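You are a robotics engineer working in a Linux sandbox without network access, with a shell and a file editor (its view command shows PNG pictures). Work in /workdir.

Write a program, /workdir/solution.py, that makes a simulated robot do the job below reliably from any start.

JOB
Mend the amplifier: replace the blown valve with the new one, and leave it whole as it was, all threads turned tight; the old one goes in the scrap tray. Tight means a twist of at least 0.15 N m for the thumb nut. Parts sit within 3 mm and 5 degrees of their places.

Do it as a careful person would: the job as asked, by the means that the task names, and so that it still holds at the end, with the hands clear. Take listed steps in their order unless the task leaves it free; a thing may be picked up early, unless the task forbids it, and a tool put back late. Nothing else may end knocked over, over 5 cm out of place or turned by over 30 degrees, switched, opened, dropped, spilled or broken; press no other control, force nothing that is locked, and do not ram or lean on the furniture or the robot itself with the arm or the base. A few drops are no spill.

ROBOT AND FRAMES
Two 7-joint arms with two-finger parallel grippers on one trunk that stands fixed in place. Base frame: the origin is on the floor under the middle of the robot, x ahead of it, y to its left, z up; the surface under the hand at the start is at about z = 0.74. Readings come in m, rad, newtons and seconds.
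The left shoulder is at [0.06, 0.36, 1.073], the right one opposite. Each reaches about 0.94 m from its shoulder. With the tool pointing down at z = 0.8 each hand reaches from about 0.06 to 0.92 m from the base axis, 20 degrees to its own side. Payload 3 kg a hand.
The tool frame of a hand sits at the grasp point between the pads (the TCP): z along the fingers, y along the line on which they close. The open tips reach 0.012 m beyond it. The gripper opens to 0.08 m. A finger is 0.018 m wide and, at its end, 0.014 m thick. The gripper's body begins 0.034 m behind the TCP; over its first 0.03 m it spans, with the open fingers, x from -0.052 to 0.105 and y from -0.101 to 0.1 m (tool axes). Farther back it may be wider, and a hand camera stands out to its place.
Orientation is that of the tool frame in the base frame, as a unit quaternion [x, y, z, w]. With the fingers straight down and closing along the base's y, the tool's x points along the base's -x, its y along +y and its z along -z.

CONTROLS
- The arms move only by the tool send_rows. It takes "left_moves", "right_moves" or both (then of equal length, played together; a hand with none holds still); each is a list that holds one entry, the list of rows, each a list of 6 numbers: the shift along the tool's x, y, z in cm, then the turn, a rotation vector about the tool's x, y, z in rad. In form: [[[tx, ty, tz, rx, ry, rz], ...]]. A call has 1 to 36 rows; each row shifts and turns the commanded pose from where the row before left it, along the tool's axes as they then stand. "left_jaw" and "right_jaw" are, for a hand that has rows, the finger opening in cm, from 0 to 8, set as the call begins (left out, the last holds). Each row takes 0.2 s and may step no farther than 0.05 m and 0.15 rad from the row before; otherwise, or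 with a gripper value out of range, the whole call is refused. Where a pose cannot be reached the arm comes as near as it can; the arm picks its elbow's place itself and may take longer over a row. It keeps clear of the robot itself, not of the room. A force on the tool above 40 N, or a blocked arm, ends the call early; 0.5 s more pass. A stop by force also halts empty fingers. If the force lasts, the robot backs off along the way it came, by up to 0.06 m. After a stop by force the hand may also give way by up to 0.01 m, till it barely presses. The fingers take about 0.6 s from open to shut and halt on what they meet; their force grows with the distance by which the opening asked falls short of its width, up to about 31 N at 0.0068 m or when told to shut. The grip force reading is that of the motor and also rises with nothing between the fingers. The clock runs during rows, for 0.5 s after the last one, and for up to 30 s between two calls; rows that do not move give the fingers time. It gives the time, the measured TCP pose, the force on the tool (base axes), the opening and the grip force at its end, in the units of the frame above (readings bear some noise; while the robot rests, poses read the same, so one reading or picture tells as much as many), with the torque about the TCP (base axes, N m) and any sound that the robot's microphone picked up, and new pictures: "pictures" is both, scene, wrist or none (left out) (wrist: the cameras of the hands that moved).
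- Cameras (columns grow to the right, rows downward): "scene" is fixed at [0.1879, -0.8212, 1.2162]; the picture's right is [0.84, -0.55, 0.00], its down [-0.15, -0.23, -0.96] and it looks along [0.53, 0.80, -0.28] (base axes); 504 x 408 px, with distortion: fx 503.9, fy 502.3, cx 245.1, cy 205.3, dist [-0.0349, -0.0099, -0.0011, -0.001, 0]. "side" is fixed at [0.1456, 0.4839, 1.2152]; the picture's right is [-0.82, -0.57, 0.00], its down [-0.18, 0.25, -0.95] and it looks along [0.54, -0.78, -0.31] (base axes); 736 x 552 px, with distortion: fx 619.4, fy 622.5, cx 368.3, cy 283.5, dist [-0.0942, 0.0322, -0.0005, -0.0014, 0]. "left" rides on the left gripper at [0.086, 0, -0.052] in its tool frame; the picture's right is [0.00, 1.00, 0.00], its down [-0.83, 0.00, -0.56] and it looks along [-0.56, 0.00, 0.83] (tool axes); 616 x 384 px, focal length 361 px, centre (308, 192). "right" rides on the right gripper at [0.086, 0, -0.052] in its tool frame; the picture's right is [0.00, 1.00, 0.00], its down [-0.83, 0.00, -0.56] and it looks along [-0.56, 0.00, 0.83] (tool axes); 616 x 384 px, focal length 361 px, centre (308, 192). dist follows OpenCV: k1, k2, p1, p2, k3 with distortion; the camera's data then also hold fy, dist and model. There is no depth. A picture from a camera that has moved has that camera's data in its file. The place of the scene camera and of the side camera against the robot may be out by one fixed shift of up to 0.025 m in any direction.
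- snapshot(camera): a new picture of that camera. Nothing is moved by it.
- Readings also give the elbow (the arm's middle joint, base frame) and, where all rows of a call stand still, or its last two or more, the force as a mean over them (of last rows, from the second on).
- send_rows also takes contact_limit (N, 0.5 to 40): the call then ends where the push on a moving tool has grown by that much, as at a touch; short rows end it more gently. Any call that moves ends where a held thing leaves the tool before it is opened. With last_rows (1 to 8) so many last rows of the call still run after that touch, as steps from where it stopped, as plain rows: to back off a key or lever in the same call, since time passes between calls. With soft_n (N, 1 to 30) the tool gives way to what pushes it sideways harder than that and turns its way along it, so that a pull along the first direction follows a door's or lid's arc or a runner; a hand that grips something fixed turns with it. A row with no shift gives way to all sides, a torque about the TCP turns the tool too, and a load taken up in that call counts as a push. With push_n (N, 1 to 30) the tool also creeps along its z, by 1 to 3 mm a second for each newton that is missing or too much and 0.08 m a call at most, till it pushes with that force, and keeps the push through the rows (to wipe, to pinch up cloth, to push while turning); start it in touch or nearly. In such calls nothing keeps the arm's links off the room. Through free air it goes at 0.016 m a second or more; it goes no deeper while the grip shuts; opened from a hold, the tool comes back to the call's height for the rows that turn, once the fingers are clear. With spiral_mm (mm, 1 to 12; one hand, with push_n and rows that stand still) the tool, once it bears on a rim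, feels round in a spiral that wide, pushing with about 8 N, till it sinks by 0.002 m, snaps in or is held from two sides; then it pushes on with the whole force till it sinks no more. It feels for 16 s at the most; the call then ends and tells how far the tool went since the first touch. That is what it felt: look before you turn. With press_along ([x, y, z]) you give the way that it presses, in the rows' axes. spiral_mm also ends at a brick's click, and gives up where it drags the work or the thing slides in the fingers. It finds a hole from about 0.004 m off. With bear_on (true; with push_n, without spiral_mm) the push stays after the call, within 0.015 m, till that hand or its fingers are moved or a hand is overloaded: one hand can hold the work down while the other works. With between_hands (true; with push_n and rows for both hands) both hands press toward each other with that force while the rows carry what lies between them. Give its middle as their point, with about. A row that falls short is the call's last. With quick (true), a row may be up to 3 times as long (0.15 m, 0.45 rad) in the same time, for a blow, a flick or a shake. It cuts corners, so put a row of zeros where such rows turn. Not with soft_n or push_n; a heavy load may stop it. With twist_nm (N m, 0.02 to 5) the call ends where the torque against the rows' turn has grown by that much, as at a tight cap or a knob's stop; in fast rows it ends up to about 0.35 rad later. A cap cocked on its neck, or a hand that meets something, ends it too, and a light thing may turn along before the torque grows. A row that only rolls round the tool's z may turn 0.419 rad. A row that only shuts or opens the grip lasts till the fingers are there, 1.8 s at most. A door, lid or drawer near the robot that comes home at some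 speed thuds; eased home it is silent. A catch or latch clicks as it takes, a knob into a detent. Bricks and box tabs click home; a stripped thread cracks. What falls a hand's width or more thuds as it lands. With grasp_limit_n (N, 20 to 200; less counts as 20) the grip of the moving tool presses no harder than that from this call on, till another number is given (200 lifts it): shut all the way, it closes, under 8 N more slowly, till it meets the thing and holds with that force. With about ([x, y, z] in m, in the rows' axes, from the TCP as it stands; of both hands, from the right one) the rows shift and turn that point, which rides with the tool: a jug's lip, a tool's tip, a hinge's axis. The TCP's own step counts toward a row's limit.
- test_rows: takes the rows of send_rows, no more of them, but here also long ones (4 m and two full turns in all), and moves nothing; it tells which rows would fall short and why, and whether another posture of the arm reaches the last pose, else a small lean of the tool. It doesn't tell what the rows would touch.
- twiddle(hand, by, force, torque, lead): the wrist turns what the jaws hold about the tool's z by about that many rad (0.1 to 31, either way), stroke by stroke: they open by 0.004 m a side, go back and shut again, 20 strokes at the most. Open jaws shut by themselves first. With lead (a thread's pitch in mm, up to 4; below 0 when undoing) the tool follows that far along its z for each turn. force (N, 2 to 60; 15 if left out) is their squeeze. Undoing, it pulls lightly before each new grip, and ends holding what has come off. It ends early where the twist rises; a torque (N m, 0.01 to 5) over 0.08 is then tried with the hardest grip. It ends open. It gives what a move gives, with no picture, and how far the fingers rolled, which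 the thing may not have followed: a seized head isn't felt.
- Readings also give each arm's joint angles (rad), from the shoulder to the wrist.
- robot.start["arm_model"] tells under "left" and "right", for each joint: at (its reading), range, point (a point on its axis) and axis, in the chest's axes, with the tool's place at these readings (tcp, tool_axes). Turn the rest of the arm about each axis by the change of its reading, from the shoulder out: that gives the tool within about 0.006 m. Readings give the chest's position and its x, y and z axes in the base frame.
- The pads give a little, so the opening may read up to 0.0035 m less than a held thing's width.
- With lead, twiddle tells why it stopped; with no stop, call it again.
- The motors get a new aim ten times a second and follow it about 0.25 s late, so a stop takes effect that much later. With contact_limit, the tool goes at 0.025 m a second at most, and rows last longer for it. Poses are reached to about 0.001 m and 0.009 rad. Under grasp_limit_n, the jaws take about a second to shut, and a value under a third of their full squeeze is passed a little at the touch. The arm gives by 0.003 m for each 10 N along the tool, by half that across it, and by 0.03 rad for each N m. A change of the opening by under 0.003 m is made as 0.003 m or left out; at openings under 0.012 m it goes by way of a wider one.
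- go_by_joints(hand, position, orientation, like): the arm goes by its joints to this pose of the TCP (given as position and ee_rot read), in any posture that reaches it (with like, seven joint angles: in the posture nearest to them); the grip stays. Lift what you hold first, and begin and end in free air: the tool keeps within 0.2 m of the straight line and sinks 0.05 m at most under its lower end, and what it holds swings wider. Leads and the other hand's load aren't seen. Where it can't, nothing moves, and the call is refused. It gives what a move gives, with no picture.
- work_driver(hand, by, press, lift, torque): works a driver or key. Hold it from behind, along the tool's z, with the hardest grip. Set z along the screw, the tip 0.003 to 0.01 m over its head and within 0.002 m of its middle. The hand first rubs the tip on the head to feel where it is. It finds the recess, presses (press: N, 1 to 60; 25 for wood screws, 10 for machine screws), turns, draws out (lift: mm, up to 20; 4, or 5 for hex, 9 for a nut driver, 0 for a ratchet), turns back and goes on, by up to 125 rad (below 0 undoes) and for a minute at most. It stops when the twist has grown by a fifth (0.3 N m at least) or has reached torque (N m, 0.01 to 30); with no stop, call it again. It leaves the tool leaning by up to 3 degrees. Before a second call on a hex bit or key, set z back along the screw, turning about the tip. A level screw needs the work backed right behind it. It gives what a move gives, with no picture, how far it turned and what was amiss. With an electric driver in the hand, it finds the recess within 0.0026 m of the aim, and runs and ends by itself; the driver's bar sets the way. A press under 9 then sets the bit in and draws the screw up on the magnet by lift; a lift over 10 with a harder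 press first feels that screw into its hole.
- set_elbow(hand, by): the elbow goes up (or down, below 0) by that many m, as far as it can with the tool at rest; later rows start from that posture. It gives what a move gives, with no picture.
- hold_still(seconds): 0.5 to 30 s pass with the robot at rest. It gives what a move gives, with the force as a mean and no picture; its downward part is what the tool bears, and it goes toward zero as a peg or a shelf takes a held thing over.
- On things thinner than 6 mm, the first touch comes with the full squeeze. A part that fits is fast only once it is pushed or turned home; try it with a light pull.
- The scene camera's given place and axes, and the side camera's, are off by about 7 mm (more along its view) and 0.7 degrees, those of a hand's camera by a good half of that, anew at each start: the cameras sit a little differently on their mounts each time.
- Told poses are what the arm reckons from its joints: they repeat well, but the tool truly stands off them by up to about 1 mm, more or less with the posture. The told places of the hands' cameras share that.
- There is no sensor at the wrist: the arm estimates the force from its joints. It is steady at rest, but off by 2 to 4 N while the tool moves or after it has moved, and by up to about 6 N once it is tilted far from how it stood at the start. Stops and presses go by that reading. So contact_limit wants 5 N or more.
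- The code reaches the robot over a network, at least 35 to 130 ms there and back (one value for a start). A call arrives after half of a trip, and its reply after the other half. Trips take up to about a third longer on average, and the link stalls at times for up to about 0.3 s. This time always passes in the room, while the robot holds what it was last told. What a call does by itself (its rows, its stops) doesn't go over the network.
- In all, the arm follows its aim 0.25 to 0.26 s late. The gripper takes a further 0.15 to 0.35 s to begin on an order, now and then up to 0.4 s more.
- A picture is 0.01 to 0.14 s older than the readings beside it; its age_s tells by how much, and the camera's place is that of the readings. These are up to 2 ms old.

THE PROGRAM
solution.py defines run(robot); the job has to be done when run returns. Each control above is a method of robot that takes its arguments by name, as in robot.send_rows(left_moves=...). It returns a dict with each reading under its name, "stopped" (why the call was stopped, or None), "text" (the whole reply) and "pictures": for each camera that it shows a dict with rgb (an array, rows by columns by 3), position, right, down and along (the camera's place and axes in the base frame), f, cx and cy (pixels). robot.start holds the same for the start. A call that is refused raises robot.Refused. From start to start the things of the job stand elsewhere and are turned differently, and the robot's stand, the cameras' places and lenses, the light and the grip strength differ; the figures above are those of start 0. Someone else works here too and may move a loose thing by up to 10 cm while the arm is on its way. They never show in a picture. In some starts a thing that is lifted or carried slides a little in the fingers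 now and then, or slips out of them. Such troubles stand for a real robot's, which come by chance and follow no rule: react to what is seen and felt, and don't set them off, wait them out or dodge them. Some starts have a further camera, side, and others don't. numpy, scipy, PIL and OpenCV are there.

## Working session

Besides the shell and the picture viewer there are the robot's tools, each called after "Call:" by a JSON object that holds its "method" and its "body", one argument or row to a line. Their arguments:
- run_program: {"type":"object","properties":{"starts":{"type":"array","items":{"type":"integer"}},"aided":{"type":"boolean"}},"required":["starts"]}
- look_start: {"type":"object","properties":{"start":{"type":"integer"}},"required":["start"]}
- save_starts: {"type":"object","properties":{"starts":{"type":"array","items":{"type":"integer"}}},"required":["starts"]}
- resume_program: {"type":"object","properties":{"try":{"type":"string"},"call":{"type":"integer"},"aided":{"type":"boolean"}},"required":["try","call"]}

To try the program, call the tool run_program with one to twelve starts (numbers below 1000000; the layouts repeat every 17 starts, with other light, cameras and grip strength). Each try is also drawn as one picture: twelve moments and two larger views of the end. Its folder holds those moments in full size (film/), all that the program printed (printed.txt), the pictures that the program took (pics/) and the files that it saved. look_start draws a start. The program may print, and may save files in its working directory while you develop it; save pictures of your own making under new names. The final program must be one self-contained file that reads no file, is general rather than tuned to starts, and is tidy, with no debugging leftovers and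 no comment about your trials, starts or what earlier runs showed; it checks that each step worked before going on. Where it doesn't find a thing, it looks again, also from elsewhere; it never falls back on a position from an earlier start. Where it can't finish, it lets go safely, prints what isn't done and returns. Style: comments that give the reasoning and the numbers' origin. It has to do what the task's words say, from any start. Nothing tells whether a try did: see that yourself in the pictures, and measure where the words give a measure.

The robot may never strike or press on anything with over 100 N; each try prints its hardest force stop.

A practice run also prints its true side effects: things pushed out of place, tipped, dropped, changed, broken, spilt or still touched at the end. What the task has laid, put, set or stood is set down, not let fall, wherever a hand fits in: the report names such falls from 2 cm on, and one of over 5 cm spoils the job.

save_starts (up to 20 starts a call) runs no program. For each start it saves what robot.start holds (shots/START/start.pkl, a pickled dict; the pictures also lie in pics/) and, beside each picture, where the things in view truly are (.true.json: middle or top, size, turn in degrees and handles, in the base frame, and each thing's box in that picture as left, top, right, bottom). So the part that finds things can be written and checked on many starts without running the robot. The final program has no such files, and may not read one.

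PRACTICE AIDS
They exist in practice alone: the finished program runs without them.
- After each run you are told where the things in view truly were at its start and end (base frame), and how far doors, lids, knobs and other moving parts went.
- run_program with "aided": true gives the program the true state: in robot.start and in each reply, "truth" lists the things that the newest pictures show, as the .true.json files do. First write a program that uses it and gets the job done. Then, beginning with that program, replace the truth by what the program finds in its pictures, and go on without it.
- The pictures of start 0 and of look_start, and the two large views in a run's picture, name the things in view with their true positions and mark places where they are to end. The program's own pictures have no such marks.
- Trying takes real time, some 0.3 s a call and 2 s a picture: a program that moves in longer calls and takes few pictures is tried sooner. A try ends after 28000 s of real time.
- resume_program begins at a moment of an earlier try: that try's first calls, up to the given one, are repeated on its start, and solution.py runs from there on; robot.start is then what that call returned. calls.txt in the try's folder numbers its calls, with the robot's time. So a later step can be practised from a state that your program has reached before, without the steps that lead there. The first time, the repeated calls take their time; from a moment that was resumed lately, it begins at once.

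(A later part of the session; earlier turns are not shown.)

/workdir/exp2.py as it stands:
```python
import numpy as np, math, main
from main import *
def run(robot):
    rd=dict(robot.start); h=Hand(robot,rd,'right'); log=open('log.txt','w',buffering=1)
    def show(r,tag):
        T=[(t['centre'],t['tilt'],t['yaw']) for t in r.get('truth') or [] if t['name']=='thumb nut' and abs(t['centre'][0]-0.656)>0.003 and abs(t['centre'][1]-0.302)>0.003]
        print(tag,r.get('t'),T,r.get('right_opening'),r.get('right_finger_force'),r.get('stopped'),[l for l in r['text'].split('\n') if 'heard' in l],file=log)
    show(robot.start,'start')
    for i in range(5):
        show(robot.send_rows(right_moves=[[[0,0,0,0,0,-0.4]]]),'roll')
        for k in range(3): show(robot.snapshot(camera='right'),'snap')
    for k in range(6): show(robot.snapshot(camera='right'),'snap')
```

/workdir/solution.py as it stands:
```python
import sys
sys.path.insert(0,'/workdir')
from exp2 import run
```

```bash
cd /workdir && printf "import sys\nsys.path.insert(0,'/workdir')\nfrom wrap import run\n" > solution.py && wc -l main.py && sed -n 1,420p main.py
```

```text
1419 main.py
"""Replace an amplifier's blown valve, in the order that its leaflet gives.

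Off come the two cage nuts, the cage, the retainer's nut and the retainer; the valve with the white
top is laid in the scrap tray; the spare goes in with its mark to the front; all goes back on.
Lengths are in m, angles in rad. The parts' sizes are their own; every place is found in pictures.
"""
import contextlib
import functools
import itertools
import math

import cv2
import numpy as np
from scipy.optimize import least_squares
from scipy.spatial.transform import Rotation

PI = math.pi
UP = np.array([0.0, 0.0, 1.0])
DOWN = np.diag([-1.0, 1.0, -1.0])  # the tool's axes with the fingers down, closing along y
CAMERA = np.array([0.086, 0, -0.052])  # in the tool's frame

# The amplifier. Its frame lies on the bench under the middle of the cage, its front towards -x.
BENCH = 0.74
FRONT = -0.043
CHASSIS_TOP = 0.050
CAGE_TOP = 0.175
RETAINER_SEAT = 0.140
VALVE_SEAT = 0.0515  # where the spigot of a seated valve ends
STUD_Y = 0.101
SOCKET_Y = 0.045
THREAD = 0.006  # six turns of thread, under 4 mm of plain tip
PITCH = 0.001
TRAY_FLOOR = 0.004
SPARE_FOOT = BENCH + 0.008  # the spigot hangs in the holder's hole

REACH = 0.77  # level distance from a shoulder, fingers down, with 3 cm in hand
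WRIST_MIDDLE = -0.785  # of the last joint's range
STROKE = 4.7  # leaves that joint 0.5 rad at either end
TRIES = 6  # for each step


class Trouble(Exception):
    """A step did not work out."""


class Slipped(Trouble):
    """The part is no longer between the fingers."""


# ---------------------------------------------------------------------------- geometry

def turn(vector):
    return Rotation.from_rotvec(vector).as_matrix()


def rz(angle):
    return turn([0, 0, angle])


def wrap(angle, period=2 * PI):
    return (angle + period / 2) % period - period / 2


def at(xy, z):
    return np.array([xy[0], xy[1], z], float)


def apart(a, b):
    """Level distance."""
    return math.hypot(a[0] - b[0], a[1] - b[1])


def ramp(x, zero, one):
    return np.clip((x - zero) / (one - zero), 0, 1).astype(np.float32)


class Pose:
    """A place and a set of axes; called on points, it takes them into the outer frame."""

    def __init__(self, p=(0, 0, 0), R=np.eye(3)):
        self.p, self.R = np.array(p, float), R

    def __call__(self, points):
        return self.p + np.asarray(points) @ self.R.T

    def __matmul__(self, other):
        return Pose(self(other.p), self.R @ other.R)

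    def inv(self):
        return Pose(-self.R.T @ self.p, self.R.T)

    def nudged(self, six):
        return self @ Pose(six[:3], turn(six[3:]))

    def raised(self, height):
        return Pose(self.p + height * UP, self.R)

    def level(self, z):
        return Pose(at(self.p, z), self.R)

    def turned(self, angle):
        return Pose(self.p, rz(angle) @ self.R)

    def turn_to(self, other):
        return Rotation.from_matrix(self.R.T @ other.R).as_rotvec()

    @property
    def yaw(self):
        return math.atan2(-self.R[0, 1], self.R[1, 1])

    @property
    def tilt(self):
        return math.acos(min(1.0, abs(self.R[2, 2])))


def tool(p, yaw, lean=0.0):
    """At yaw 0 the camera is on the robot's side; a lean lifts the camera's side."""
    return Pose(p, rz(yaw) @ turn([0, lean, 0]) @ DOWN)


def watching(target, yaw, distance, slant=0.59):
    """The upright tool pose whose camera sees the target this far off the plumb line (0.59: its axis)."""
    pose = tool((0, 0, 0), yaw)
    sight = np.array([-math.sin(slant), 0, math.cos(slant)])
    return Pose(target - pose(CAMERA + distance * sight), pose.R)


def outline(width, length, r=0.0, centre=(0, 0), step=0.002):
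    """Evenly spaced points round a rectangle with corners of radius r."""
    points = []
    for k, (sx, sy) in enumerate(((1, 1), (-1, 1), (-1, -1), (1, -1))):
        a = (k + np.linspace(0, 1, 16)) * PI / 2
        points += zip(sx * (width / 2 - r) + r * np.cos(a), sy * (length / 2 - r) + r * np.sin(a))
    points = np.array(points + points[:1])
    run = np.r_[0, np.cumsum(np.linalg.norm(np.diff(points, axis=0), axis=1))]
    n = 4 * round(run[-1] / step / 4)
    return np.stack([np.interp((np.arange(n) + 0.5) * run[-1] / n, run, c) for c in points.T], 1) + centre


def circle(diameter, centre=(0, 0), step=0.002):
    return outline(diameter, diameter, diameter / 2, centre, step)


def block(width, length, top, centre=(0, 0)):
    """Points that fill an upright block, 1 cm apart, for keeping the gripper off it."""
    axes = [np.linspace(a, b, 1 + math.ceil((b - a) / 0.01))
            for a, b in ((-width / 2, width / 2), (-length / 2, length / 2), (0, top))]
    return np.stack(np.meshgrid(*axes), -1).reshape(-1, 3) + at(centre, 0)


# ---------------------------------------------------------------------------- seeing

class View:
    """A hand camera's picture, with the camera's place put right by its measured mounting error."""

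    def __init__(self, picture, mount):
        self.rgb = picture["rgb"].astype(np.float32)
        self.told = Pose(picture["position"], np.array([picture[k] for k in ("right", "down", "along")]).T)
        self.camera = self.told.nudged(mount)
        self.f, self.centre = picture["f"], np.array([picture["cx"], picture["cy"]])
        # Ratios of the channels do not change with the light's strength.
        logs = np.log(cv2.GaussianBlur(self.rgb, (0, 0), 1) + 3)
        self.rg, self.gb = logs[..., 0] - logs[..., 1], logs[..., 1] - logs[..., 2]
        self.light = np.exp(logs[..., 1])
        self.usable = np.ones_like(self.light)

    def hide(self, points):
        """Leave out the part of the picture that a thing with these corners covers."""
        hull = cv2.convexHull(np.round(self.project(points)).astype(np.int32))
        cv2.fillConvexPoly(self.usable, hull, 0)

    def project(self, points):
        q = (np.asarray(points) - self.camera.p) @ self.camera.R
        return self.centre + self.f * q[..., :2] / np.maximum(q[..., 2:], 1e-3)

    def sample(self, image, pixels):
        grid = np.asarray(pixels, np.float32)
        if grid.ndim == 2:
            return self.sample(image, grid[None])[0]
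        return cv2.remap(image, grid[..., 0], grid[..., 1], cv2.INTER_LINEAR)


def brass(view):
    """Brass has far less blue than green (log ratio near 1.1; the wooden bench has 0.35)."""
    return ramp(view.gb - 0.5 * view.rg, 0.22, 0.4)


def red(view):
    return ramp(view.rg - view.gb, 0.1, 0.3)


def dark_grey(view):
    return ramp(view.light, 160, 110) * ramp(view.rg + view.gb, 0.6, 0.4)


def beech(view):
    return ramp(view.rg, 0.15, 0.27) * ramp(view.rg, 0.65, 0.55) * ramp(view.gb, 0.8, 0.6) * ramp(view.light, 35, 55)


class Face:
    """The flat top of a thing: its outline and holes at a height over its foot, and its colour."""

    def __init__(self, height, colour, period, cell, *loops):
        self.height, self.colour, self.period, self.cell, self.loops = height, colour, period, cell, loops
        xy = np.vstack(loops)
        along = np.vstack([np.roll(loop, -1, 0) - np.roll(loop, 1, 0) for loop in loops])
        self.points = np.c_[xy, np.full(len(xy), height)]
        self.tangents = np.c_[along / np.linalg.norm(along, axis=1, keepdims=True), np.zeros(len(xy))]
        self.radius = np.linalg.norm(xy, axis=1).max()

    def edges(self, eye):
        return self.points, self.tangents

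    def kernels(self, yaw):
        """Templates for the colour within and for the edges' direction (as doubled angles)."""
        k, R = math.ceil(self.radius / self.cell) + 1, rz(yaw)[:2, :2]
        inside, cos, sin = np.zeros((3, 2 * k + 1, 2 * k + 1), np.float32)
        cv2.fillPoly(inside, [np.round(loop @ R.T / self.cell + k)[:, ::-1].astype(np.int32) for loop in self.loops], 1)
        cells = tuple(np.round(self.points[:, :2] @ R.T / self.cell + k).astype(int).T)
        a = 2 * (np.arctan2(self.tangents[:, 1], self.tangents[:, 0]) + yaw)
        np.add.at(cos, cells, -np.cos(a) / len(a))
        np.add.at(sin, cells, -np.sin(a) / len(a))
        return inside / inside.sum(), cos, sin


NUT = Face(0.014, brass, 0, 0.001, circle(0.0246, step=0.001), circle(0.0064, step=0.001))
CAGE = Face(0.125, dark_grey, PI, 0.003, outline(0.066, 0.236, step=0.003),
            *(circle(0.007, (0, y)) for y in (-STUD_Y, STUD_Y)))
RETAINER = Face(0.008, red, PI, 0.002, outline(0.034, 0.132), circle(0.007),
                *(circle(0.023, (0, y)) for y in (-SOCKET_Y, SOCKET_Y)))
TRAY = Face(0.035, red, PI, 0.003, outline(0.13, 0.11, 0.012, step=0.003))
HOLDER = Face(0.022, beech, PI / 2, 0.002, outline(0.07, 0.07, 0.002))
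DOME = np.array([0, 0, 0.078])  # the middle of a valve's top, which is a half ball
GLASS_R, BASE_R = 0.0143, 0.016


def valve_edges(eye):
    """What stands out of a valve whose glass is clear: the dark base and the dark top."""
    towards = math.atan2(eye[1], eye[0])
    parts = []
    a = towards + np.linspace(-1.2, 1.2, 25)
    out = np.stack([np.cos(a), np.sin(a), 0 * a], 1)
    for r, z in ((BASE_R - 0.0003, 0.015), (GLASS_R, 0.0735)):
        parts.append((r * out + z * UP, np.cross(UP, out)))
    graze = math.acos(min(1.0, BASE_R / max(apart(eye, DOME), 1e-6)))
    for a in (towards - graze, towards + graze):
        side = [[BASE_R * math.cos(a), BASE_R * math.sin(a), z] for z in np.linspace(0.017, 0.034, 12)]
        parts.append((np.array(side), np.tile(UP, (12, 1))))
    sight = (DOME - eye) / np.linalg.norm(DOME - eye)
    across = np.cross(sight, UP)
    across /= np.linalg.norm(across)
    a = np.linspace(0, PI, 36)[:, None]
    out = across * np.cos(a) + np.cross(across, sight) * np.sin(a)
    parts.append((DOME + GLASS_R * out, np.cross(sight, out)))
    return tuple(np.vstack(x) for x in zip(*parts))


def held_cage_edges(eye):
    """From the hand only the plate's long sides show, and the foot of the handle's near end."""
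    x = np.linspace(-0.004, 0.004, 16)
    end = np.stack([x, np.full(16, math.copysign(0.033, eye[1])), np.full(16, CAGE.height)], 1)
    near = (CAGE.points[:, 1] * np.sign(eye[1]) > -0.005) & (abs(CAGE.points[:, 1]) < 0.075)
    return np.vstack([CAGE.points[near], end]), np.vstack([CAGE.tangents[near], np.tile([1.0, 0, 0], (16, 1))])


def nearest_edges(view, points, tangents, reach):
    """For each point of a model, the plainest edge within reach pixels across it."""
    pixels = view.project(points)
    along = view.project(points + 1e-4 * tangents) - pixels
    along /= np.linalg.norm(along, axis=1, keepdims=True) + 1e-12
    normal = along[:, ::-1] * [1, -1]
    steps = np.arange(-reach - 1.5, reach + 1.6, 0.5)
    line = pixels[:, None] + steps[:, None] * normal[:, None]
    profile = sum(view.sample(view.rgb, line + k * along[:, None]) for k in (-1, 0, 1)) / 3
    slope = np.linalg.norm(profile[:, 4:] - profile[:, :-4], axis=2)
    steps, before, peak, after = steps[3:-3], slope[:, :-2], slope[:, 1:-1], slope[:, 2:]
    peak = peak * (peak >= before) * (peak > after)
    best = np.arange(len(peak)), np.argmax(peak * np.exp(-0.5 * (steps / reach) ** 2), 1)
    before, peak, after = before[best], peak[best], after[best]
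    offset = steps[best[1]] + 0.25 * np.clip((before - after) / np.minimum(before - 2 * peak + after, -1e-6), -1, 1)
    seen = np.minimum(view.sample(view.usable, line[:, 0]), view.sample(view.usable, line[:, -1])) > 0.99
    # Steps of under 3 grey levels are grain; from 20 on an edge is beyond doubt.
    return pixels + offset[:, None] * normal, normal, seen * ramp(peak, 3, 20), seen


def fit(views, edges, frame, play, local=Pose(), reaches=(5, 3, 2)):
    """Lay a model's edges on the pictures' by shifting and turning its frame.

    play says how far each of the six motions is to be expected (0: not at all). The pose that
    is returned has support: the share of its edge points that the picture bears out.
    """
    play = np.array(play, float)
    basis = np.diag(play)[play > 0]
    x = np.zeros(len(basis))
    for reach in reaches:
        pose = frame.nudged(x @ basis) @ local
        models = [(view, *edges(pose.inv()(view.camera.p))) for view in views]
        matches = [nearest_edges(view, pose(points), tangents @ pose.R.T, reach) for view, points, tangents in models]
        pixels, normal, weight, seen = map(np.concatenate, zip(*matches))

        def miss(x):
            moved = frame.nudged(x @ basis) @ local
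            return ((np.vstack([view.project(moved(points)) for view, points, _ in models]) - pixels) * normal).sum(1)

        error = miss(x)
        J = np.stack([(miss(x + 1e-3 * d) - error) * 1e3 for d in np.eye(len(x))], 1)
        for _ in range(4):
            w = weight / (1 + (error / (0.3 * reach)) ** 2)
            step = -np.linalg.solve(J.T * w @ J + np.eye(len(x)), J.T * w @ error + x)
            x, error = x + step, error + J @ step
    pose = frame.nudged(x @ basis) @ local
    pose.support = (weight * (abs(error) < 1.2)).sum() / max(seen.sum(), 0.5 * len(seen))
    return pose


def search(view, face, centre, radius, count=4):
    """Poses of a face whose thing stands at centre's height within radius of it, the best first.

    The picture is redrawn as seen from straight above at the face's height, where the face has
    its true size and shape from whatever side the camera looks.
    """
    n = round((radius + face.radius) / face.cell) + 3
    axis = np.arange(-n, n + 1) * face.cell
    X, Y = np.meshgrid(axis + centre[0], axis + centre[1], indexing="ij")
    pixels = view.project(np.stack([X, Y, np.full_like(X, centre[2] + face.height)], -1))
    seen = cv2.erode(view.sample(view.usable, pixels), np.ones((3, 3)))
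    top = cv2.GaussianBlur(view.sample(view.rgb, pixels), (0, 0), 0.8)
    gx, gy = cv2.Sobel(top, -1, 0, 1) / 4, cv2.Sobel(top, -1, 1, 0) / 4
    xx, yy, xy = (gx * gx).sum(2), (gy * gy).sum(2), (gx * gy).sum(2)
    weight = seen / (xx + yy + 14 ** 2)  # all edges well over 14 grey levels count alike
    maps = view.sample(face.colour(view), pixels) * seen, (xx - yy) * weight, 2 * xy * weight
    best, yaws = np.zeros((2, *seen.shape))
    for yaw in np.arange(0, face.period, 1.5 * face.cell / face.radius) if face.period else [0]:
        kernels = face.kernels(yaw)
        colour, cos, sin, shown = (cv2.filter2D(m, -1, k, borderType=cv2.BORDER_CONSTANT)
                                   for m, k in zip((*maps, seen), (*kernels, kernels[0])))
        score = colour * (cos + sin) / np.maximum(shown, 0.65) ** 2  # a third may be out of sight
        yaws[score > best] = yaw
        best = np.maximum(best, score)
    best[np.hypot(X - centre[0], Y - centre[1]) > radius] = 0
    found = []
    for _ in range(count):
        i = np.unravel_index(best.argmax(), best.shape)
        if best[i] < 0.25:
            break
        pose = fit([view], face.edges, Pose((X[i], Y[i], centre[2]), rz(yaws[i])),
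                   (0.01, 0.01, 0, 0, 0, 0.1 * bool(face.period)))
        pose.score = best[i]
        if pose.support > 0.5:
            found.append(pose)
        best[np.hypot(X - X[i], Y - Y[i]) < face.radius] = 0
    return found


def on_front(y, z):
    """A grid of points on the amplifier's front, which bears a dark red panel in a pale frame."""
    return np.array([(FRONT, a, b) for a in y for b in z])


# Points on the panel's upper half, which shows over the tray, and round it; crowded at its ends.
PANEL = on_front([-0.121, -0.115, *np.linspace(-0.11, 0.11, 7), 0.115, 0.121], (0.024, 0.04))
FRAME = np.vstack([on_front(np.linspace(-0.12, 0.12, 9), [0.049]), on_front((-0.137, -0.13, 0.13, 0.137), (0.024, 0.04))])


def panel_edges(eye):
    """The panel's top and ends, and the sides of the chassis' top as far back as the cage's middle."""
    top, ends = on_front(np.linspace(-0.12, 0.12, 40), [0.044]), on_front((-0.1255, 0.1255), np.linspace(0.02, 0.041, 10))
    sides = [(x, y, CHASSIS_TOP) for x in np.linspace(FRONT + 0.004, 0, 10) for y in (-0.134, 0.134)]
    return np.vstack([top, ends, sides]), np.repeat(np.eye(3)[[1, 2, 0]], (40, 20, 20), 0)


def search_panel(views, was):
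    """The amplifier's frame by its panel, within 0.12 m and 30 degrees of where it was, or None."""
    colours = [red(view) for view in views]
    shifts = np.array(list(itertools.product(np.arange(-0.12, 0.121, 0.003), repeat=2))) @ np.eye(3)[:2]

    def redness(points):
        return np.mean([view.sample(colour, view.project(points + shifts[:, None])) for view, colour in zip(views, colours)], (0, 2))

    guesses = []
    for pose in map(was.turned, np.radians(np.arange(-30, 31, 2))):
        score = redness(pose(PANEL)) - redness(pose(FRAME))
        guesses.append((score.max(), Pose(pose.p + shifts[score.argmax()], pose.R)))
    score, guess = max(guesses, key=lambda g: g[0])
    pose = fit(views, panel_edges, guess, (0.005, 0.005, 0, 0, 0, 0.05), reaches=(4, 3, 2, 2))
    pose.score = score
    return pose if score > 0.4 and pose.support > 0.65 else None


def dome_light(view, valve):
    """The middling brightness of a valve's top; a mirror's few highlights do not count."""
    spots = np.vstack([circle(d) for d in (0.006, 0.012, 0.018)])
    return float(np.median(view.sample(view.light, view.project(valve(DOME) + spots @ view.camera.R.T[:2]))))


def upright_valve(view, guess):
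    return fit([view], valve_edges, guess, (0.005, 0.005, 0, 0, 0, 0), reaches=(8, 5, 3, 2))


def search_spare(view, centre, radius):
    """Holders in which a valve with a dark top stands."""
    found = []
    for holder in search(view, HOLDER, at(centre, BENCH), radius, count=8):
        valve = upright_valve(view, holder.level(SPARE_FOOT))
        wood = np.median(view.sample(view.light, view.project(holder(HOLDER.points * [0.85, 0.85, 1]))))
        if valve.support > 0.5 and apart(valve.p, holder.p) < 0.008 and dome_light(view, valve) < 0.7 * wood:
            valve.score = holder.score * valve.support
            found.append(valve)
    return sorted(found, key=lambda pose: -pose.score)


def mark_yaw(view, valve):
    """The valve's yaw by the white stripe on its base (0: stripe towards -x), or None."""
    eye = view.camera.p - valve.p
    a = math.atan2(eye[1], eye[0]) + np.radians(np.arange(-75, 76))
    rings = [valve.p + np.stack([BASE_R * np.cos(a), BASE_R * np.sin(a), 0 * a + z], 1) for z in (0.019, 0.023, 0.027, 0.031)]
    # The stripe, 14 degrees wide, runs up the whole base, which a glint does not.
    light = np.min(view.sample(view.light, view.project(np.array(rings))), 0)
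    flank = np.maximum(light[:-30], light[30:])
    i = int(np.argmax((light[15:-15] + 5) / (flank + 5)))
```

```bash
cd /workdir && sed -n 420,900p main.py
```

```text
    i = int(np.argmax((light[15:-15] + 5) / (flank + 5)))
    if light[i + 15] + 5 < 1.4 * (flank[i] + 5):
        return None
    weight = np.maximum(light[i:i + 31] - (light[i + 15] + flank[i]) / 2, 0)
    return wrap(float(weight @ a[i:i + 31] / weight.sum()) + PI)


def bare_bench(view, X, Y):
    """Which cells of the bench's plane lie in a wide, even, bright stretch with nothing on it."""
    image = cv2.GaussianBlur(view.rgb, (0, 0), 2)  # wide enough to wipe out the wood's grain
    logs, grey = np.log(image + 25), image.mean(2)
    slope = np.sqrt((cv2.Sobel(logs, -1, 1, 0) ** 2 + cv2.Sobel(logs, -1, 0, 1) ** 2).max(2)) / 8
    even = (slope < 0.022) & (grey > 0.4 * np.percentile(grey, 80))  # the floor is far darker
    even = cv2.erode(even * view.usable, np.ones((3, 3)))
    cells = view.sample(even, view.project(np.stack([X, Y, np.full_like(X, BENCH)], -1))) > 0.99
    cells = cv2.morphologyEx(cells.astype(np.uint8), cv2.MORPH_OPEN, np.ones((4, 4), np.uint8))
    _, labels, stats, _ = cv2.connectedComponentsWithStats(cells, connectivity=4)
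    wide = stats[:, cv2.CC_STAT_AREA] * (X[1, 0] - X[0, 0]) ** 2 > 0.008  # more than a loose thing's top
    return wide[labels] & (labels > 0)


# ---------------------------------------------------------------------------- moving

class Hand:
    """One arm: straight moves to absolute poses, moves till touch, and its camera."""

    def __init__(self, robot, readings, name):
        self.robot, self.readings, self.name = robot, readings, name
        self.side = 1 if name == "left" else -1
        self.shoulder = (0.06, 0.36 * self.side)
        self.rest = tool((0.3, 0.62 * self.side, 1.15), 0)
        self.aim = self.pose  # rows count from the commanded pose, so it is kept track of
        self.mount = np.zeros(6)  # the camera's error on its mount
        self.amp = None  # the amplifier's frame as this arm reckons it
        self.panel = None  # where this camera sees the panel in that frame
        self.load = None

    def read(self, key):
        return self.readings[f"{self.name}_{key}"]

    @property
    def pose(self):
        return Pose(self.read("position"), Rotation.from_quat(self.read("ee_rot")).as_matrix())

    def call(self, control, **arguments):
        reply = getattr(self.robot, control)(**arguments)
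        self.readings.update(reply)
        return reply

    def look(self, past_load=True):
        view = View(self.call("snapshot", camera=self.name)["pictures"][self.name], self.mount)
        half = self.read("opening") / 2
        for side in (1, -1):
            finger = itertools.product((-0.012, 0.012), (side * (half - 0.001), side * (half + 0.026)), (-0.03, 0.013))
            view.hide(self.pose(list(finger)))
        if self.load and past_load:
            view.hide((self.pose @ self.load.held)(self.load.solid))
        return view

    def distance(self, p):
        return apart(p, self.shoulder)

    def easy_yaw(self, p):
        """The tool's yaw at which the last joint stands about in its middle."""
        return math.atan2(p[1] - self.shoulder[1], p[0] - self.shoulder[0]) - self.side

    def send(self, rows, jaw=None, free=False, **options):
        """Play rows; free says that nothing is touched, so the measured pose tells the aim."""
        if jaw is not None:
            options[f"{self.name}_jaw"] = 100 * jaw
        for first in range(0, len(rows), 36):
            batch, start = np.array(rows[first:first + 36], float), self.aim
            for row in batch:
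                self.aim = self.aim.nudged(row * [0.01, 0.01, 0.01, 1, 1, 1])
            reply = self.call("send_rows", **{f"{self.name}_moves": [batch.tolist()]}, **options)
            pose, way = self.pose, self.aim.p - start.p
            if "row's line" in (reply["stopped"] or "") and way @ way > 1e-12:
                self.aim = Pose(start.p + way * (way @ (pose.p - start.p)) / (way @ way), self.aim.R)
            elif reply["stopped"] or "push_n" in options:
                self.aim = pose
            elif free:  # small differences are mostly the joints' friction, large ones a row that fell short
                shift, twist = self.aim.inv()(pose.p), self.aim.turn_to(pose)
                self.aim = self.aim.nudged(np.r_[shift * (1 if np.linalg.norm(shift) > 0.003 else 0.4),
                                                 twist * (1 if np.linalg.norm(twist) > 0.025 else 0.4)])
            if self.load and self.read("opening") < self.load.width - 0.005:
                part, self.load = self.load, None
                part.pose, part.lost = self.pose @ part.held, True
                raise Slipped(f"the {part.name} slipped out of the fingers")
            if reply["stopped"]:
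                break
        return reply

    @staticmethod
    def line(start, goal, step):
        twist, way = start.turn_to(goal), goal.p - start.p
        n = max(1, math.ceil(max(np.linalg.norm(way) / step, np.linalg.norm(twist) / 0.145)))
        return [np.r_[100 * way @ start.R @ turn(twist * i / n) / n, twist / n] for i in range(n)]

    @staticmethod
    def rolls(angle):
        n = math.ceil(abs(angle) / 0.41)
        return [[0, 0, 0, 0, 0, angle / n] for _ in range(n)]

    def routes(self, goal, step):
        """Ways to a pose; an upright tool may turn either way round, the wrist's easier way first."""
        start, change = self.aim, wrap(goal.yaw - self.aim.yaw)
        if abs(change) < 0.3 or max(start.tilt, goal.tilt) > 0.3:
            yield self.line(start, goal, step)
        if max(start.tilt, goal.tilt) > 0.3:
            return
        swing = self.easy_yaw(goal.p) - self.easy_yaw(start.p)
        wrist = self.read("joint angles")[6] - WRIST_MIDDLE
        most = min(2.5, 0.14 * np.linalg.norm(goal.p - start.p) / step)
        for angle in sorted(change + 2 * PI * np.arange(-1, 2), key=lambda a: abs(wrist + self.side * (a - swing)))[:2]:
            rest = angle - np.clip(angle, -most, most)
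            yield self.rolls(-rest) + self.line(start @ Pose(R=rz(-rest)), goal, step)
            yield self.line(start, goal @ Pose(R=rz(rest)), step) + self.rolls(-rest)

    def in_reach(self, rows):
        rows = np.array(rows[:36], float).tolist()
        return "every row is in reach" in self.robot.test_rows(**{f"{self.name}_moves": [rows]})["text"]

    def move(self, goal, step=0.045, jaw=None, exact=False):
        """Go through free air and make sure of arriving; exact takes out the last half millimetre."""
        routes = list(itertools.islice(self.routes(goal, step), 5))
        rows = next((r for r in routes if len(r) < 3 or self.in_reach(r)), routes[0])
        stopped = self.send(rows, jaw, free=True)["stopped"]
        for _ in range(3):
            off, askew = np.linalg.norm(goal.p - self.pose.p), np.linalg.norm(self.pose.turn_to(goal))
            if stopped or off < (0.0005 if exact else 0.003) and askew < (0.005 if exact else 0.03):
                break
            if exact:
                self.aim = self.pose
            stopped = self.send(next(self.routes(goal, step)), free=True)["stopped"]
        if stopped or np.linalg.norm(goal.p - self.pose.p) > 0.004 or np.linalg.norm(self.pose.turn_to(goal)) > 0.05:
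            raise Trouble(f"the {self.name} hand did not get to {goal.p.round(3)}: {stopped or 'out of reach'}")

    def travel(self, goal, jaw=None, exact=False, via=None):
        """Up, across over the tallest thing (the cage's handle, 0.2 m) with 2 cm to spare, and down."""
        safe = BENCH + 0.22 + (self.load.hang if self.load else 0.012)
        if apart(goal.p, self.aim.p) > 0.02 or np.linalg.norm(self.aim.turn_to(goal)) > 0.2:
            if self.aim.p[2] < safe - 0.004:
                self.move(self.aim.level(safe), 0.03)
            if via is not None:
                self.move(Pose(at(via, safe), self.aim.R))
            self.move(goal.level(max(safe, goal.p[2])), jaw=jaw)
            if goal.p[2] >= safe and not exact:
                return
        if goal.p[2] < self.aim.p[2] - 0.005 and goal.p[2] < safe:
            if self.lower(goal, step=0.01, limit=10) > 0.005:
                self.move(self.aim.level(safe), 0.02)
                raise Trouble(f"something is in the way at {goal.p.round(3)}")
        self.move(goal, 0.02, jaw, exact)

    def lower(self, goal, beyond=0.0, step=0.002, limit=6):
        """Go down to a pose, or by beyond past it, till a touch; tells how far above it that ends.

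        The force reading wanders by some 4 N in motion, so an early stop is tried once more.
        """
        for _ in range(2):
            stopped = self.send(self.line(self.aim, goal.raised(-beyond), step), contact_limit=limit)["stopped"]
            if not stopped or self.pose.p[2] - goal.p[2] < 0.003:
                break
            self.send(self.line(self.aim, self.aim.raised(0.002), step))
        return self.pose.p[2] - goal.p[2]

    def shift(self, height):
        return self.send(self.line(self.aim, self.aim.raised(height), 0.002))

    def push(self, force, seconds=2.0, **options):
        return self.send([[0] * 6] * round(seconds / 0.2), push_n=force, **options)

    def grip(self, opening):
        self.send([[0] * 6], opening)
        return self.read("opening")


# The gripper as boxes in the tool's frame: body, camera and plug, wrist, and the joint behind it.
GRIPPER = np.array([[(-0.028, -0.102, -0.10), (0.028, 0.102, -0.034)],
                    [(-0.052, -0.025, -0.11), (0.105, 0.025, -0.036)],
                    [(-0.050, -0.050, -0.20), (0.050, 0.050, -0.100)],
                    [(-0.110, -0.110, -0.27), (0.110, 0.110, -0.170)]])


def clearance(pose, opening, points):
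    """How far the gripper, with its fingers this wide, stays from the points."""
    fingers = np.array([[(-0.01, y - 0.008, -0.034), (0.01, y + 0.008, 0.012)]
                        for y in (-opening / 2 - 0.008, opening / 2 + 0.008)])
    local = pose.inv()(points)
    gaps = [np.maximum(np.maximum(low - local, local - high), 0) for low, high in [*GRIPPER, *fingers]]
    return min(np.linalg.norm(gap, axis=1).min(initial=1.0) for gap in gaps)


# ---------------------------------------------------------------------------- the job

class Part:
    """A thing of the job: how it looks, how it is gripped, and where it is."""

    def __init__(self, name, face, solid, grip=0.0, width=0.0, yaws=(), edges=None, clear=0.025):
        self.name, self.face, self.solid = name, face, solid
        self.edges = edges or face.edges  # those that show while it is held
        self.grip, self.width, self.yaws = grip, width, yaws  # the TCP's height over the foot; yaws to grip at
        self.jaw = width + 0.02
        self.top = solid[:, 2].max()
        self.hang = max(grip, 0.012)  # how far it, or the finger tips, reach below the TCP
        self.clear = clear  # the lift that frees it from its seat
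        self.pose = None  # where it stands
        self.held = None  # its pose in the tool's frame
        self.seat = None  # where it belongs, in the amplifier's frame
        self.spot = None  # where it waits
        self.seated = False
        self.risen = 0.0  # how far up its thread a nut is
        self.lost = False


def nut(name):
    return Part(name, NUT, block(0.025, 0.025, 0.014), NUT.height, 0.024, np.arange(12) * PI / 6)


def valve(name):
    # The glass has flats 22.5 degrees apart; gripped across two of them it does not twist.
    # On a diagonal the gripper clears the studs, and no stud hides the valve from the camera.
    return Part(name, None, block(0.03, 0.03, 0.092), 0.075, 0.0275, np.radians([45, -45, 135, -135]), valve_edges)


# The chassis, the transformers behind the cage, and the three studs.
AMPLIFIER = np.vstack([block(0.16, 0.268, CHASSIS_TOP, (0.037, 0)), block(0.065, 0.18, 0.133, (0.077, 0)),
                       block(0.006, 0.006, 0.158), *(block(0.006, 0.006, 0.185, (0, y)) for y in (-STUD_Y, STUD_Y))])
CELL = 0.005  # of the bench's map


class Job:
    def __init__(self, robot):
        self.failures = (Trouble, robot.Refused)
        readings = dict(robot.start)
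        self.hands = [Hand(robot, readings, name) for name in ("left", "right")]
        self.active = self.hands[0]
        self.cage_nuts = [nut("right cage nut"), nut("left cage nut")]
        self.retainer_nut = nut("retainer's nut")
        self.cage = Part("cage", CAGE, np.vstack([block(0.066, 0.236, 0.125), block(0.014, 0.066, 0.149)]),
                         0.140, 0.014, (PI / 2, -PI / 2), held_cage_edges, clear=0.145)
        self.retainer = Part("retainer", RETAINER, block(0.034, 0.132, 0.008), 0.0125, 0.034, (PI / 2, -PI / 2))
        self.old, self.good, self.spare = valve("blown valve"), valve("good valve"), valve("new valve")
        self.tray = Part("scrap tray", TRAY, block(0.13, 0.11, 0.035))
        self.nuts = [*self.cage_nuts, self.retainer_nut]
        self.parts = [*self.nuts, self.cage, self.retainer, self.old, self.good, self.spare, self.tray]
        for part, y, z in ((self.cage_nuts[0], -STUD_Y, CAGE_TOP), (self.cage_nuts[1], STUD_Y, CAGE_TOP),
                           (self.cage, 0, CHASSIS_TOP), (self.retainer, 0, RETAINER_SEAT),
                           (self.retainer_nut, 0, RETAINER_SEAT + RETAINER.height),
                           (self.old, -SOCKET_Y, VALVE_SEAT), (self.good, SOCKET_Y, VALVE_SEAT)):
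            part.seat, part.seated = Pose((0, y, z)), True
        self.amp = None
        self.X, self.Y = np.meshgrid(np.arange(0.2, 0.9, CELL), np.arange(-0.7, 0.7, CELL), indexing="ij")
        self.bare = np.zeros(self.X.shape, bool)
        self.inland = None  # each cell's distance from the bench's edge
        self.clutter = np.zeros((0, 3))

    # -- hands

    def use(self, hand):
        """One hand works at a time; the other waits out at its side."""
        for other in self.hands:
            if other is not hand and apart(other.pose.p, other.rest.p) > 0.02:
                other.travel(other.rest)
        self.active = hand
        return hand

    def nearest(self, *places):
        """Of the hands whose camera has been measured, the one that has to stretch least."""
        return min((hand for hand in self.hands if hand.amp), key=lambda hand: max(map(hand.distance, places)))

    def obstacles(self, *but):
        return np.vstack([self.amp(AMPLIFIER)] + [p.pose(p.solid) for p in self.parts if p.pose and p not in but])

    @staticmethod
    def grip_room(grip, part, points):
        """The gripper's clearance in a grip from above; what lies under its tips is not in the way."""
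        near = (points[:, 2] > grip.p[2] - 0.011) & (np.hypot(*(points - grip.p).T[:2]) < 0.2)
        return clearance(grip, part.jaw, points[near])

    def grip_yaw(self, hand, part, *poses):
        """The yaw against the part that keeps the gripper clear at these poses, and the wrist at ease."""
        points = self.obstacles(part)

        def merit(yaw):
            grips = [pose @ tool((0, 0, part.grip), yaw) for pose in poses]
            known, unknown = (min(0.012, *(self.grip_room(grip, part, p) for grip in grips)) for p in (points, self.clutter))
            strain = max(abs(wrap(grip.yaw - hand.easy_yaw(grip.p))) for grip in grips)
            return 2 * known + 0.5 * unknown - 0.001 * strain - 0.01 * (strain > 2.6)

        yaw = max(part.yaws, key=merit)
        if self.grip_room(poses[0] @ tool((0, 0, part.grip), yaw), part, points) < 0.002:
            raise Trouble(f"there is no room for the gripper at the {part.name}")
        return yaw

    # -- the bench and the amplifier

    def survey(self):
        """Find the amplifier by its two cage nuts, the tray, the spare, and bare bench."""
        best = {}
        for places in (((0.58, 0.17), (0.28, 0.22)), ((0.48, 0.0), (0.66, 0.3)), ((0.45, 0.45), (0.68, 0.1))):
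            for hand, (x, y) in itertools.product(self.hands, places):
                self.use(hand).travel(tool((x, y * hand.side, 1.17), 0), jaw=0.08)
                view = hand.look()
                self.bare |= bare_bench(view, self.X, self.Y)
                middle = at((x + 0.15, y * hand.side), BENCH)
                for key, found in (("amplifier", self.search_amp(view, middle, 0.35)),
                                   ("tray", [t for t in search(view, TRAY, middle, 0.35) if t.score > 0.55]),
                                   ("spare", search_spare(view, middle, 0.35))):
                    if found and (key not in best or found[0].score > best[key].score):
                        best[key] = found[0]
            if len(best) == 3:
                self.amp, self.tray.pose, self.spare.pose = best["amplifier"], best["tray"], best["spare"]
                return
        raise Trouble(f"of the amplifier, the tray and the spare, only these are to be seen: {sorted(best)}")

    @staticmethod
    def amp_frame(a, b):
        """From the two cage nuts; the front is the side that faces the robot."""
        a, b = sorted((a, b), key=lambda p: p[1])
        return Pose(at((a + b) / 2, BENCH), rz(math.atan2(a[0] - b[0], b[1] - a[1])))

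    def search_amp(self, view, centre, radius):
        """Pairs of nuts that lie as far apart as the studs, on a dark plate; a red panel speaks for them."""
        found = []
        for a, b in itertools.combinations(search(view, NUT, at(centre, BENCH + CAGE_TOP), radius, count=8), 2):
            amp = self.amp_frame(a.p, b.p)
            plate = view.project(amp(np.c_[outline(0.03, 0.15), np.full(180, CAGE_TOP)]))
            amp.score = a.score + b.score + view.sample(red(view), view.project(amp(PANEL))).mean()
            if abs(apart(a.p, b.p) - 2 * STUD_Y) < 0.015 and view.sample(dark_grey(view), plate).mean() > 0.4:
                found.append(amp)
        return sorted(found, key=lambda pose: -pose.score)

    def calibrate(self, hand):
        """Measure how the camera sits on the hand, and with that where the studs are.

        The camera is some 4 mm and 0.4 degrees off its told place, more along its view, and a
        nut's hole forgives 1 mm. Seen with the hand rolled to all sides, a nut stays put only
        with the true mounting.
        """
        top = BENCH + CAGE_TOP + NUT.height
        tops = np.array([at(self.amp(part.seat.p), top) for part in self.cage_nuts])
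        sightings = []

        def misses(x):
            out = [x[:6] / [0.003, 0.003, 0.008, 0.006, 0.006, 0.006], [(apart(x[6:], x[8:]) - 2 * STUD_Y) / 0.0005]]
            for view, i, pixel in sightings:
                view.camera = view.told.nudged(x[:6])
                out.append((view.project(at(x[6 + 2 * i:], top)) - pixel) / 0.5)
            return np.concatenate(out)

        def sight(pose):
            """Add a picture and solve anew; gives the middling miss in pixels."""
            with contextlib.suppress(Trouble):  # a picture from as near as the arm gets will do
                hand.travel(pose, jaw=0.08)
            view = hand.look()
            for i, p in enumerate(tops):
                for found in search(view, NUT, p - NUT.height * UP, 0.025, count=1):
                    found = fit([view], NUT.edges, found, (0.005, 0.005, 0.01, 0, 0, 0))
                    if found.support > 0.7:
                        sightings.append((view, i, view.project(found(NUT.height * UP))))
            if not sightings:
                raise Trouble("the cage's nuts are not where they were seen")
            x = least_squares(misses, np.r_[hand.mount, tops[:, :2].ravel()], x_scale=0.001, loss="soft_l1").x
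            hand.mount, tops[:, :2] = x[:6], x[6:].reshape(2, 2)
            return 0.5 * np.median(abs(misses(x)[7:]))

        self.use(hand)
        for swing, distance in ((0, 0.26), (0.8, 0.26), (-0.8, 0.26), (0, 0.18)):
            miss = sight(watching(tops.mean(0), self.amp.yaw + swing, distance))
        for p, swing in itertools.product(tops, (-2.1, -0.7, 0.7, 2.1)):
            if hand.distance(p) < REACH:
                miss = sight(tool(p + 0.045 * UP, hand.easy_yaw(p) + swing))
        if len(sightings) < 8 or miss > 1 or abs(apart(*tops) - 2 * STUD_Y) > 0.003:
            raise Trouble(f"the {hand.name} camera's pictures of the nuts do not agree")
        hand.amp = self.amp_frame(*tops)
        panel = self.see_panel(hand)
        hand.panel = panel and hand.amp.inv() @ panel

    def see_panel(self, hand):
        views = list(self.views(hand, hand.amp((FRONT, 0, 0.03)), hand.amp.yaw, ((0.3, 0.36, 0.8), (-0.3, 0.36, 0.8))))
        return search_panel(views, hand.amp) if len(views) == 2 else None

    def follow_amp(self, hand):
        """If the amplifier has been shifted, shift all that is known of it likewise."""
        panel = hand.panel and self.see_panel(hand)
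        motion = panel and panel @ (hand.amp @ hand.panel).inv()
        if motion and max(apart(p, motion(p)) for p in hand.amp(PANEL)) > 0.0015:  # less may be the pictures' noise
            for owner in (self, *self.hands):
                owner.amp = owner.amp and motion @ owner.amp
            for part in self.parts:
                if part.seated:
                    part.pose = motion @ part.pose

    def map_bench(self):
        """Tell the bench from the drop before it; what stands on it unknown may be 0.11 m tall."""
        # Behind its edge all is bench, and a gap of up to 0.2 m in that edge is a thing on it.
        bench = np.maximum.accumulate(cv2.morphologyEx(self.bare.astype(np.uint8), cv2.MORPH_CLOSE, np.ones((1, 41))))
        self.inland = cv2.distanceTransform(bench, cv2.DIST_L2, 5) * CELL
        unknown = bench * ~self.bare * (self.distances(self.obstacles()) > 0.04)
        unknown = cv2.morphologyEx(unknown, cv2.MORPH_OPEN, np.ones((5, 5)))[::3, ::3] > 0
        x, y = self.X[::3, ::3][unknown], self.Y[::3, ::3][unknown]
        self.clutter = np.vstack([np.c_[x, y, np.full(len(x), BENCH + z)] for z in (0.03, 0.07, 0.11)])

    def cells(self, points):
        cells = np.round((points[:, :2] - [self.X[0, 0], self.Y[0, 0]]) / CELL).astype(int)
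        return tuple(np.clip(cells, 0, np.array(self.X.shape) - 1).T)

    def distances(self, points):
        """Each cell's level distance from the nearest of the points."""
        empty = np.ones(self.X.shape, np.uint8)
        empty[self.cells(points)] = 0
        return cv2.distanceTransform(empty, cv2.DIST_L2, 5) * CELL

    def free_spot(self, part):
        """Bare bench near a part's seat, away from the edge, and with room for the gripper."""
        home = self.amp(part.seat.p)
        shoulder = self.nearest(home).shoulder
        waiting = [other for other in self.parts if other.spot and other is not part]
        points = np.vstack([self.obstacles(part), self.clutter, *(other.spot(other.solid) for other in waiting)])
        room = np.minimum(cv2.distanceTransform(self.bare.astype(np.uint8), cv2.DIST_L2, 5) * CELL, self.inland - 0.03)
        room = np.minimum(room, self.distances(points) - 0.005)
        if part is self.cage:  # so tall a thing must leave the gripper's half width free round the others
            others = [self.tray.pose.p, self.spare.pose.p, *(o.spot.p for o in waiting if o not in self.cage_nuts)]
            room = np.minimum(room, self.distances(np.array(others)) - 0.105)
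        stretch = np.hypot(self.X - shoulder[0], self.Y - shoulder[1])
        open_ = (stretch > 0.28) & (stretch < REACH) & (self.distances(points[points[:, 2] > BENCH + 0.045]) > 0.055)
        choices = []
        for yaw in self.amp.yaw + (np.arange(-1, 3) * PI / 4 if part.face.period else np.zeros(1)):
            foot = np.zeros((61, 61), np.uint8)
            foot[tuple(np.round(Pose(R=rz(yaw))(part.solid)[:, :2] / CELL).astype(int).T + 30)] = 1
            margin = cv2.erode(room.astype(np.float32), foot, borderValue=0)
            merit = np.minimum(margin, 0.025) - 0.1 * np.hypot(self.X - home[0], self.Y - home[1]) - 0.002 * abs(yaw)
            merit -= 0.5 * np.maximum(stretch - (REACH - 0.07), 0)  # someone may move it farther off
            fits = open_ & (margin > 0.005)
            choices += [(merit[i, j], self.X[i, j], self.Y[i, j], yaw) for i, j in 2 * np.argwhere(fits[::2, ::2])]
        for merit, x, y, yaw in sorted(choices, reverse=True):
            spot = Pose((x, y, BENCH), rz(yaw))
            spot.merit = merit
            if any(self.grip_room(spot @ tool((0, 0, part.grip), a), part, points) > 0.01 for a in part.yaws):
                return spot
        raise Trouble(f"there is no room for the {part.name}")

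    def plan_spots(self):
        """Whichever part chooses first may crowd out the others, so several orders are compared."""
        parts, plans = [self.retainer, *self.nuts], []
        for turn_ in (0, 1, 4):
            for part in self.parts:
                part.spot = None
            with contextlib.suppress(Trouble):
                for part in parts[:turn_] + [self.cage] + parts[turn_:]:
                    part.spot = self.free_spot(part)
                plans.append({part: part.spot for part in self.parts if part.spot})
        if not plans:
            raise Trouble("there is no room on the bench for the parts")
        for part, spot in max(plans, key=lambda plan: sum(spot.merit for spot in plan.values())).items():
            part.spot = spot

    def carry(self, hand, goal):
        """Take a load to a pose by a way that stays over the bench, so that a slip cannot end on the floor."""
        def over_bench(a, b):
            return self.inland[self.cells(np.linspace(a[:2], b[:2], 20))].min() > 0.04

        start, via = hand.aim.p, None
        if not over_bench(start, goal.p):
            corners = sorted(zip(self.X[::4, ::4].flat, self.Y[::4, ::4].flat), key=lambda p: apart(start, p) + apart(p, goal.p))
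            via = next((p for p in corners[:400] if over_bench(start, p) and over_bench(p, goal.p)), None)
        hand.travel(goal, via=via)

    def prepare(self):
        self.survey()
        near, far = sorted(self.hands, key=lambda hand: hand.distance(self.amp.p))
        self.calibrate(near)
        self.amp = near.amp
        for part in self.parts:
            if part.seated:
                part.pose = self.amp @ part.seat
        if min(far.distance(part.pose.p) for part in self.cage_nuts) < REACH:
            with contextlib.suppress(Trouble):  # the nearer hand may well do it alone
                self.calibrate(far)
        self.map_bench()
```

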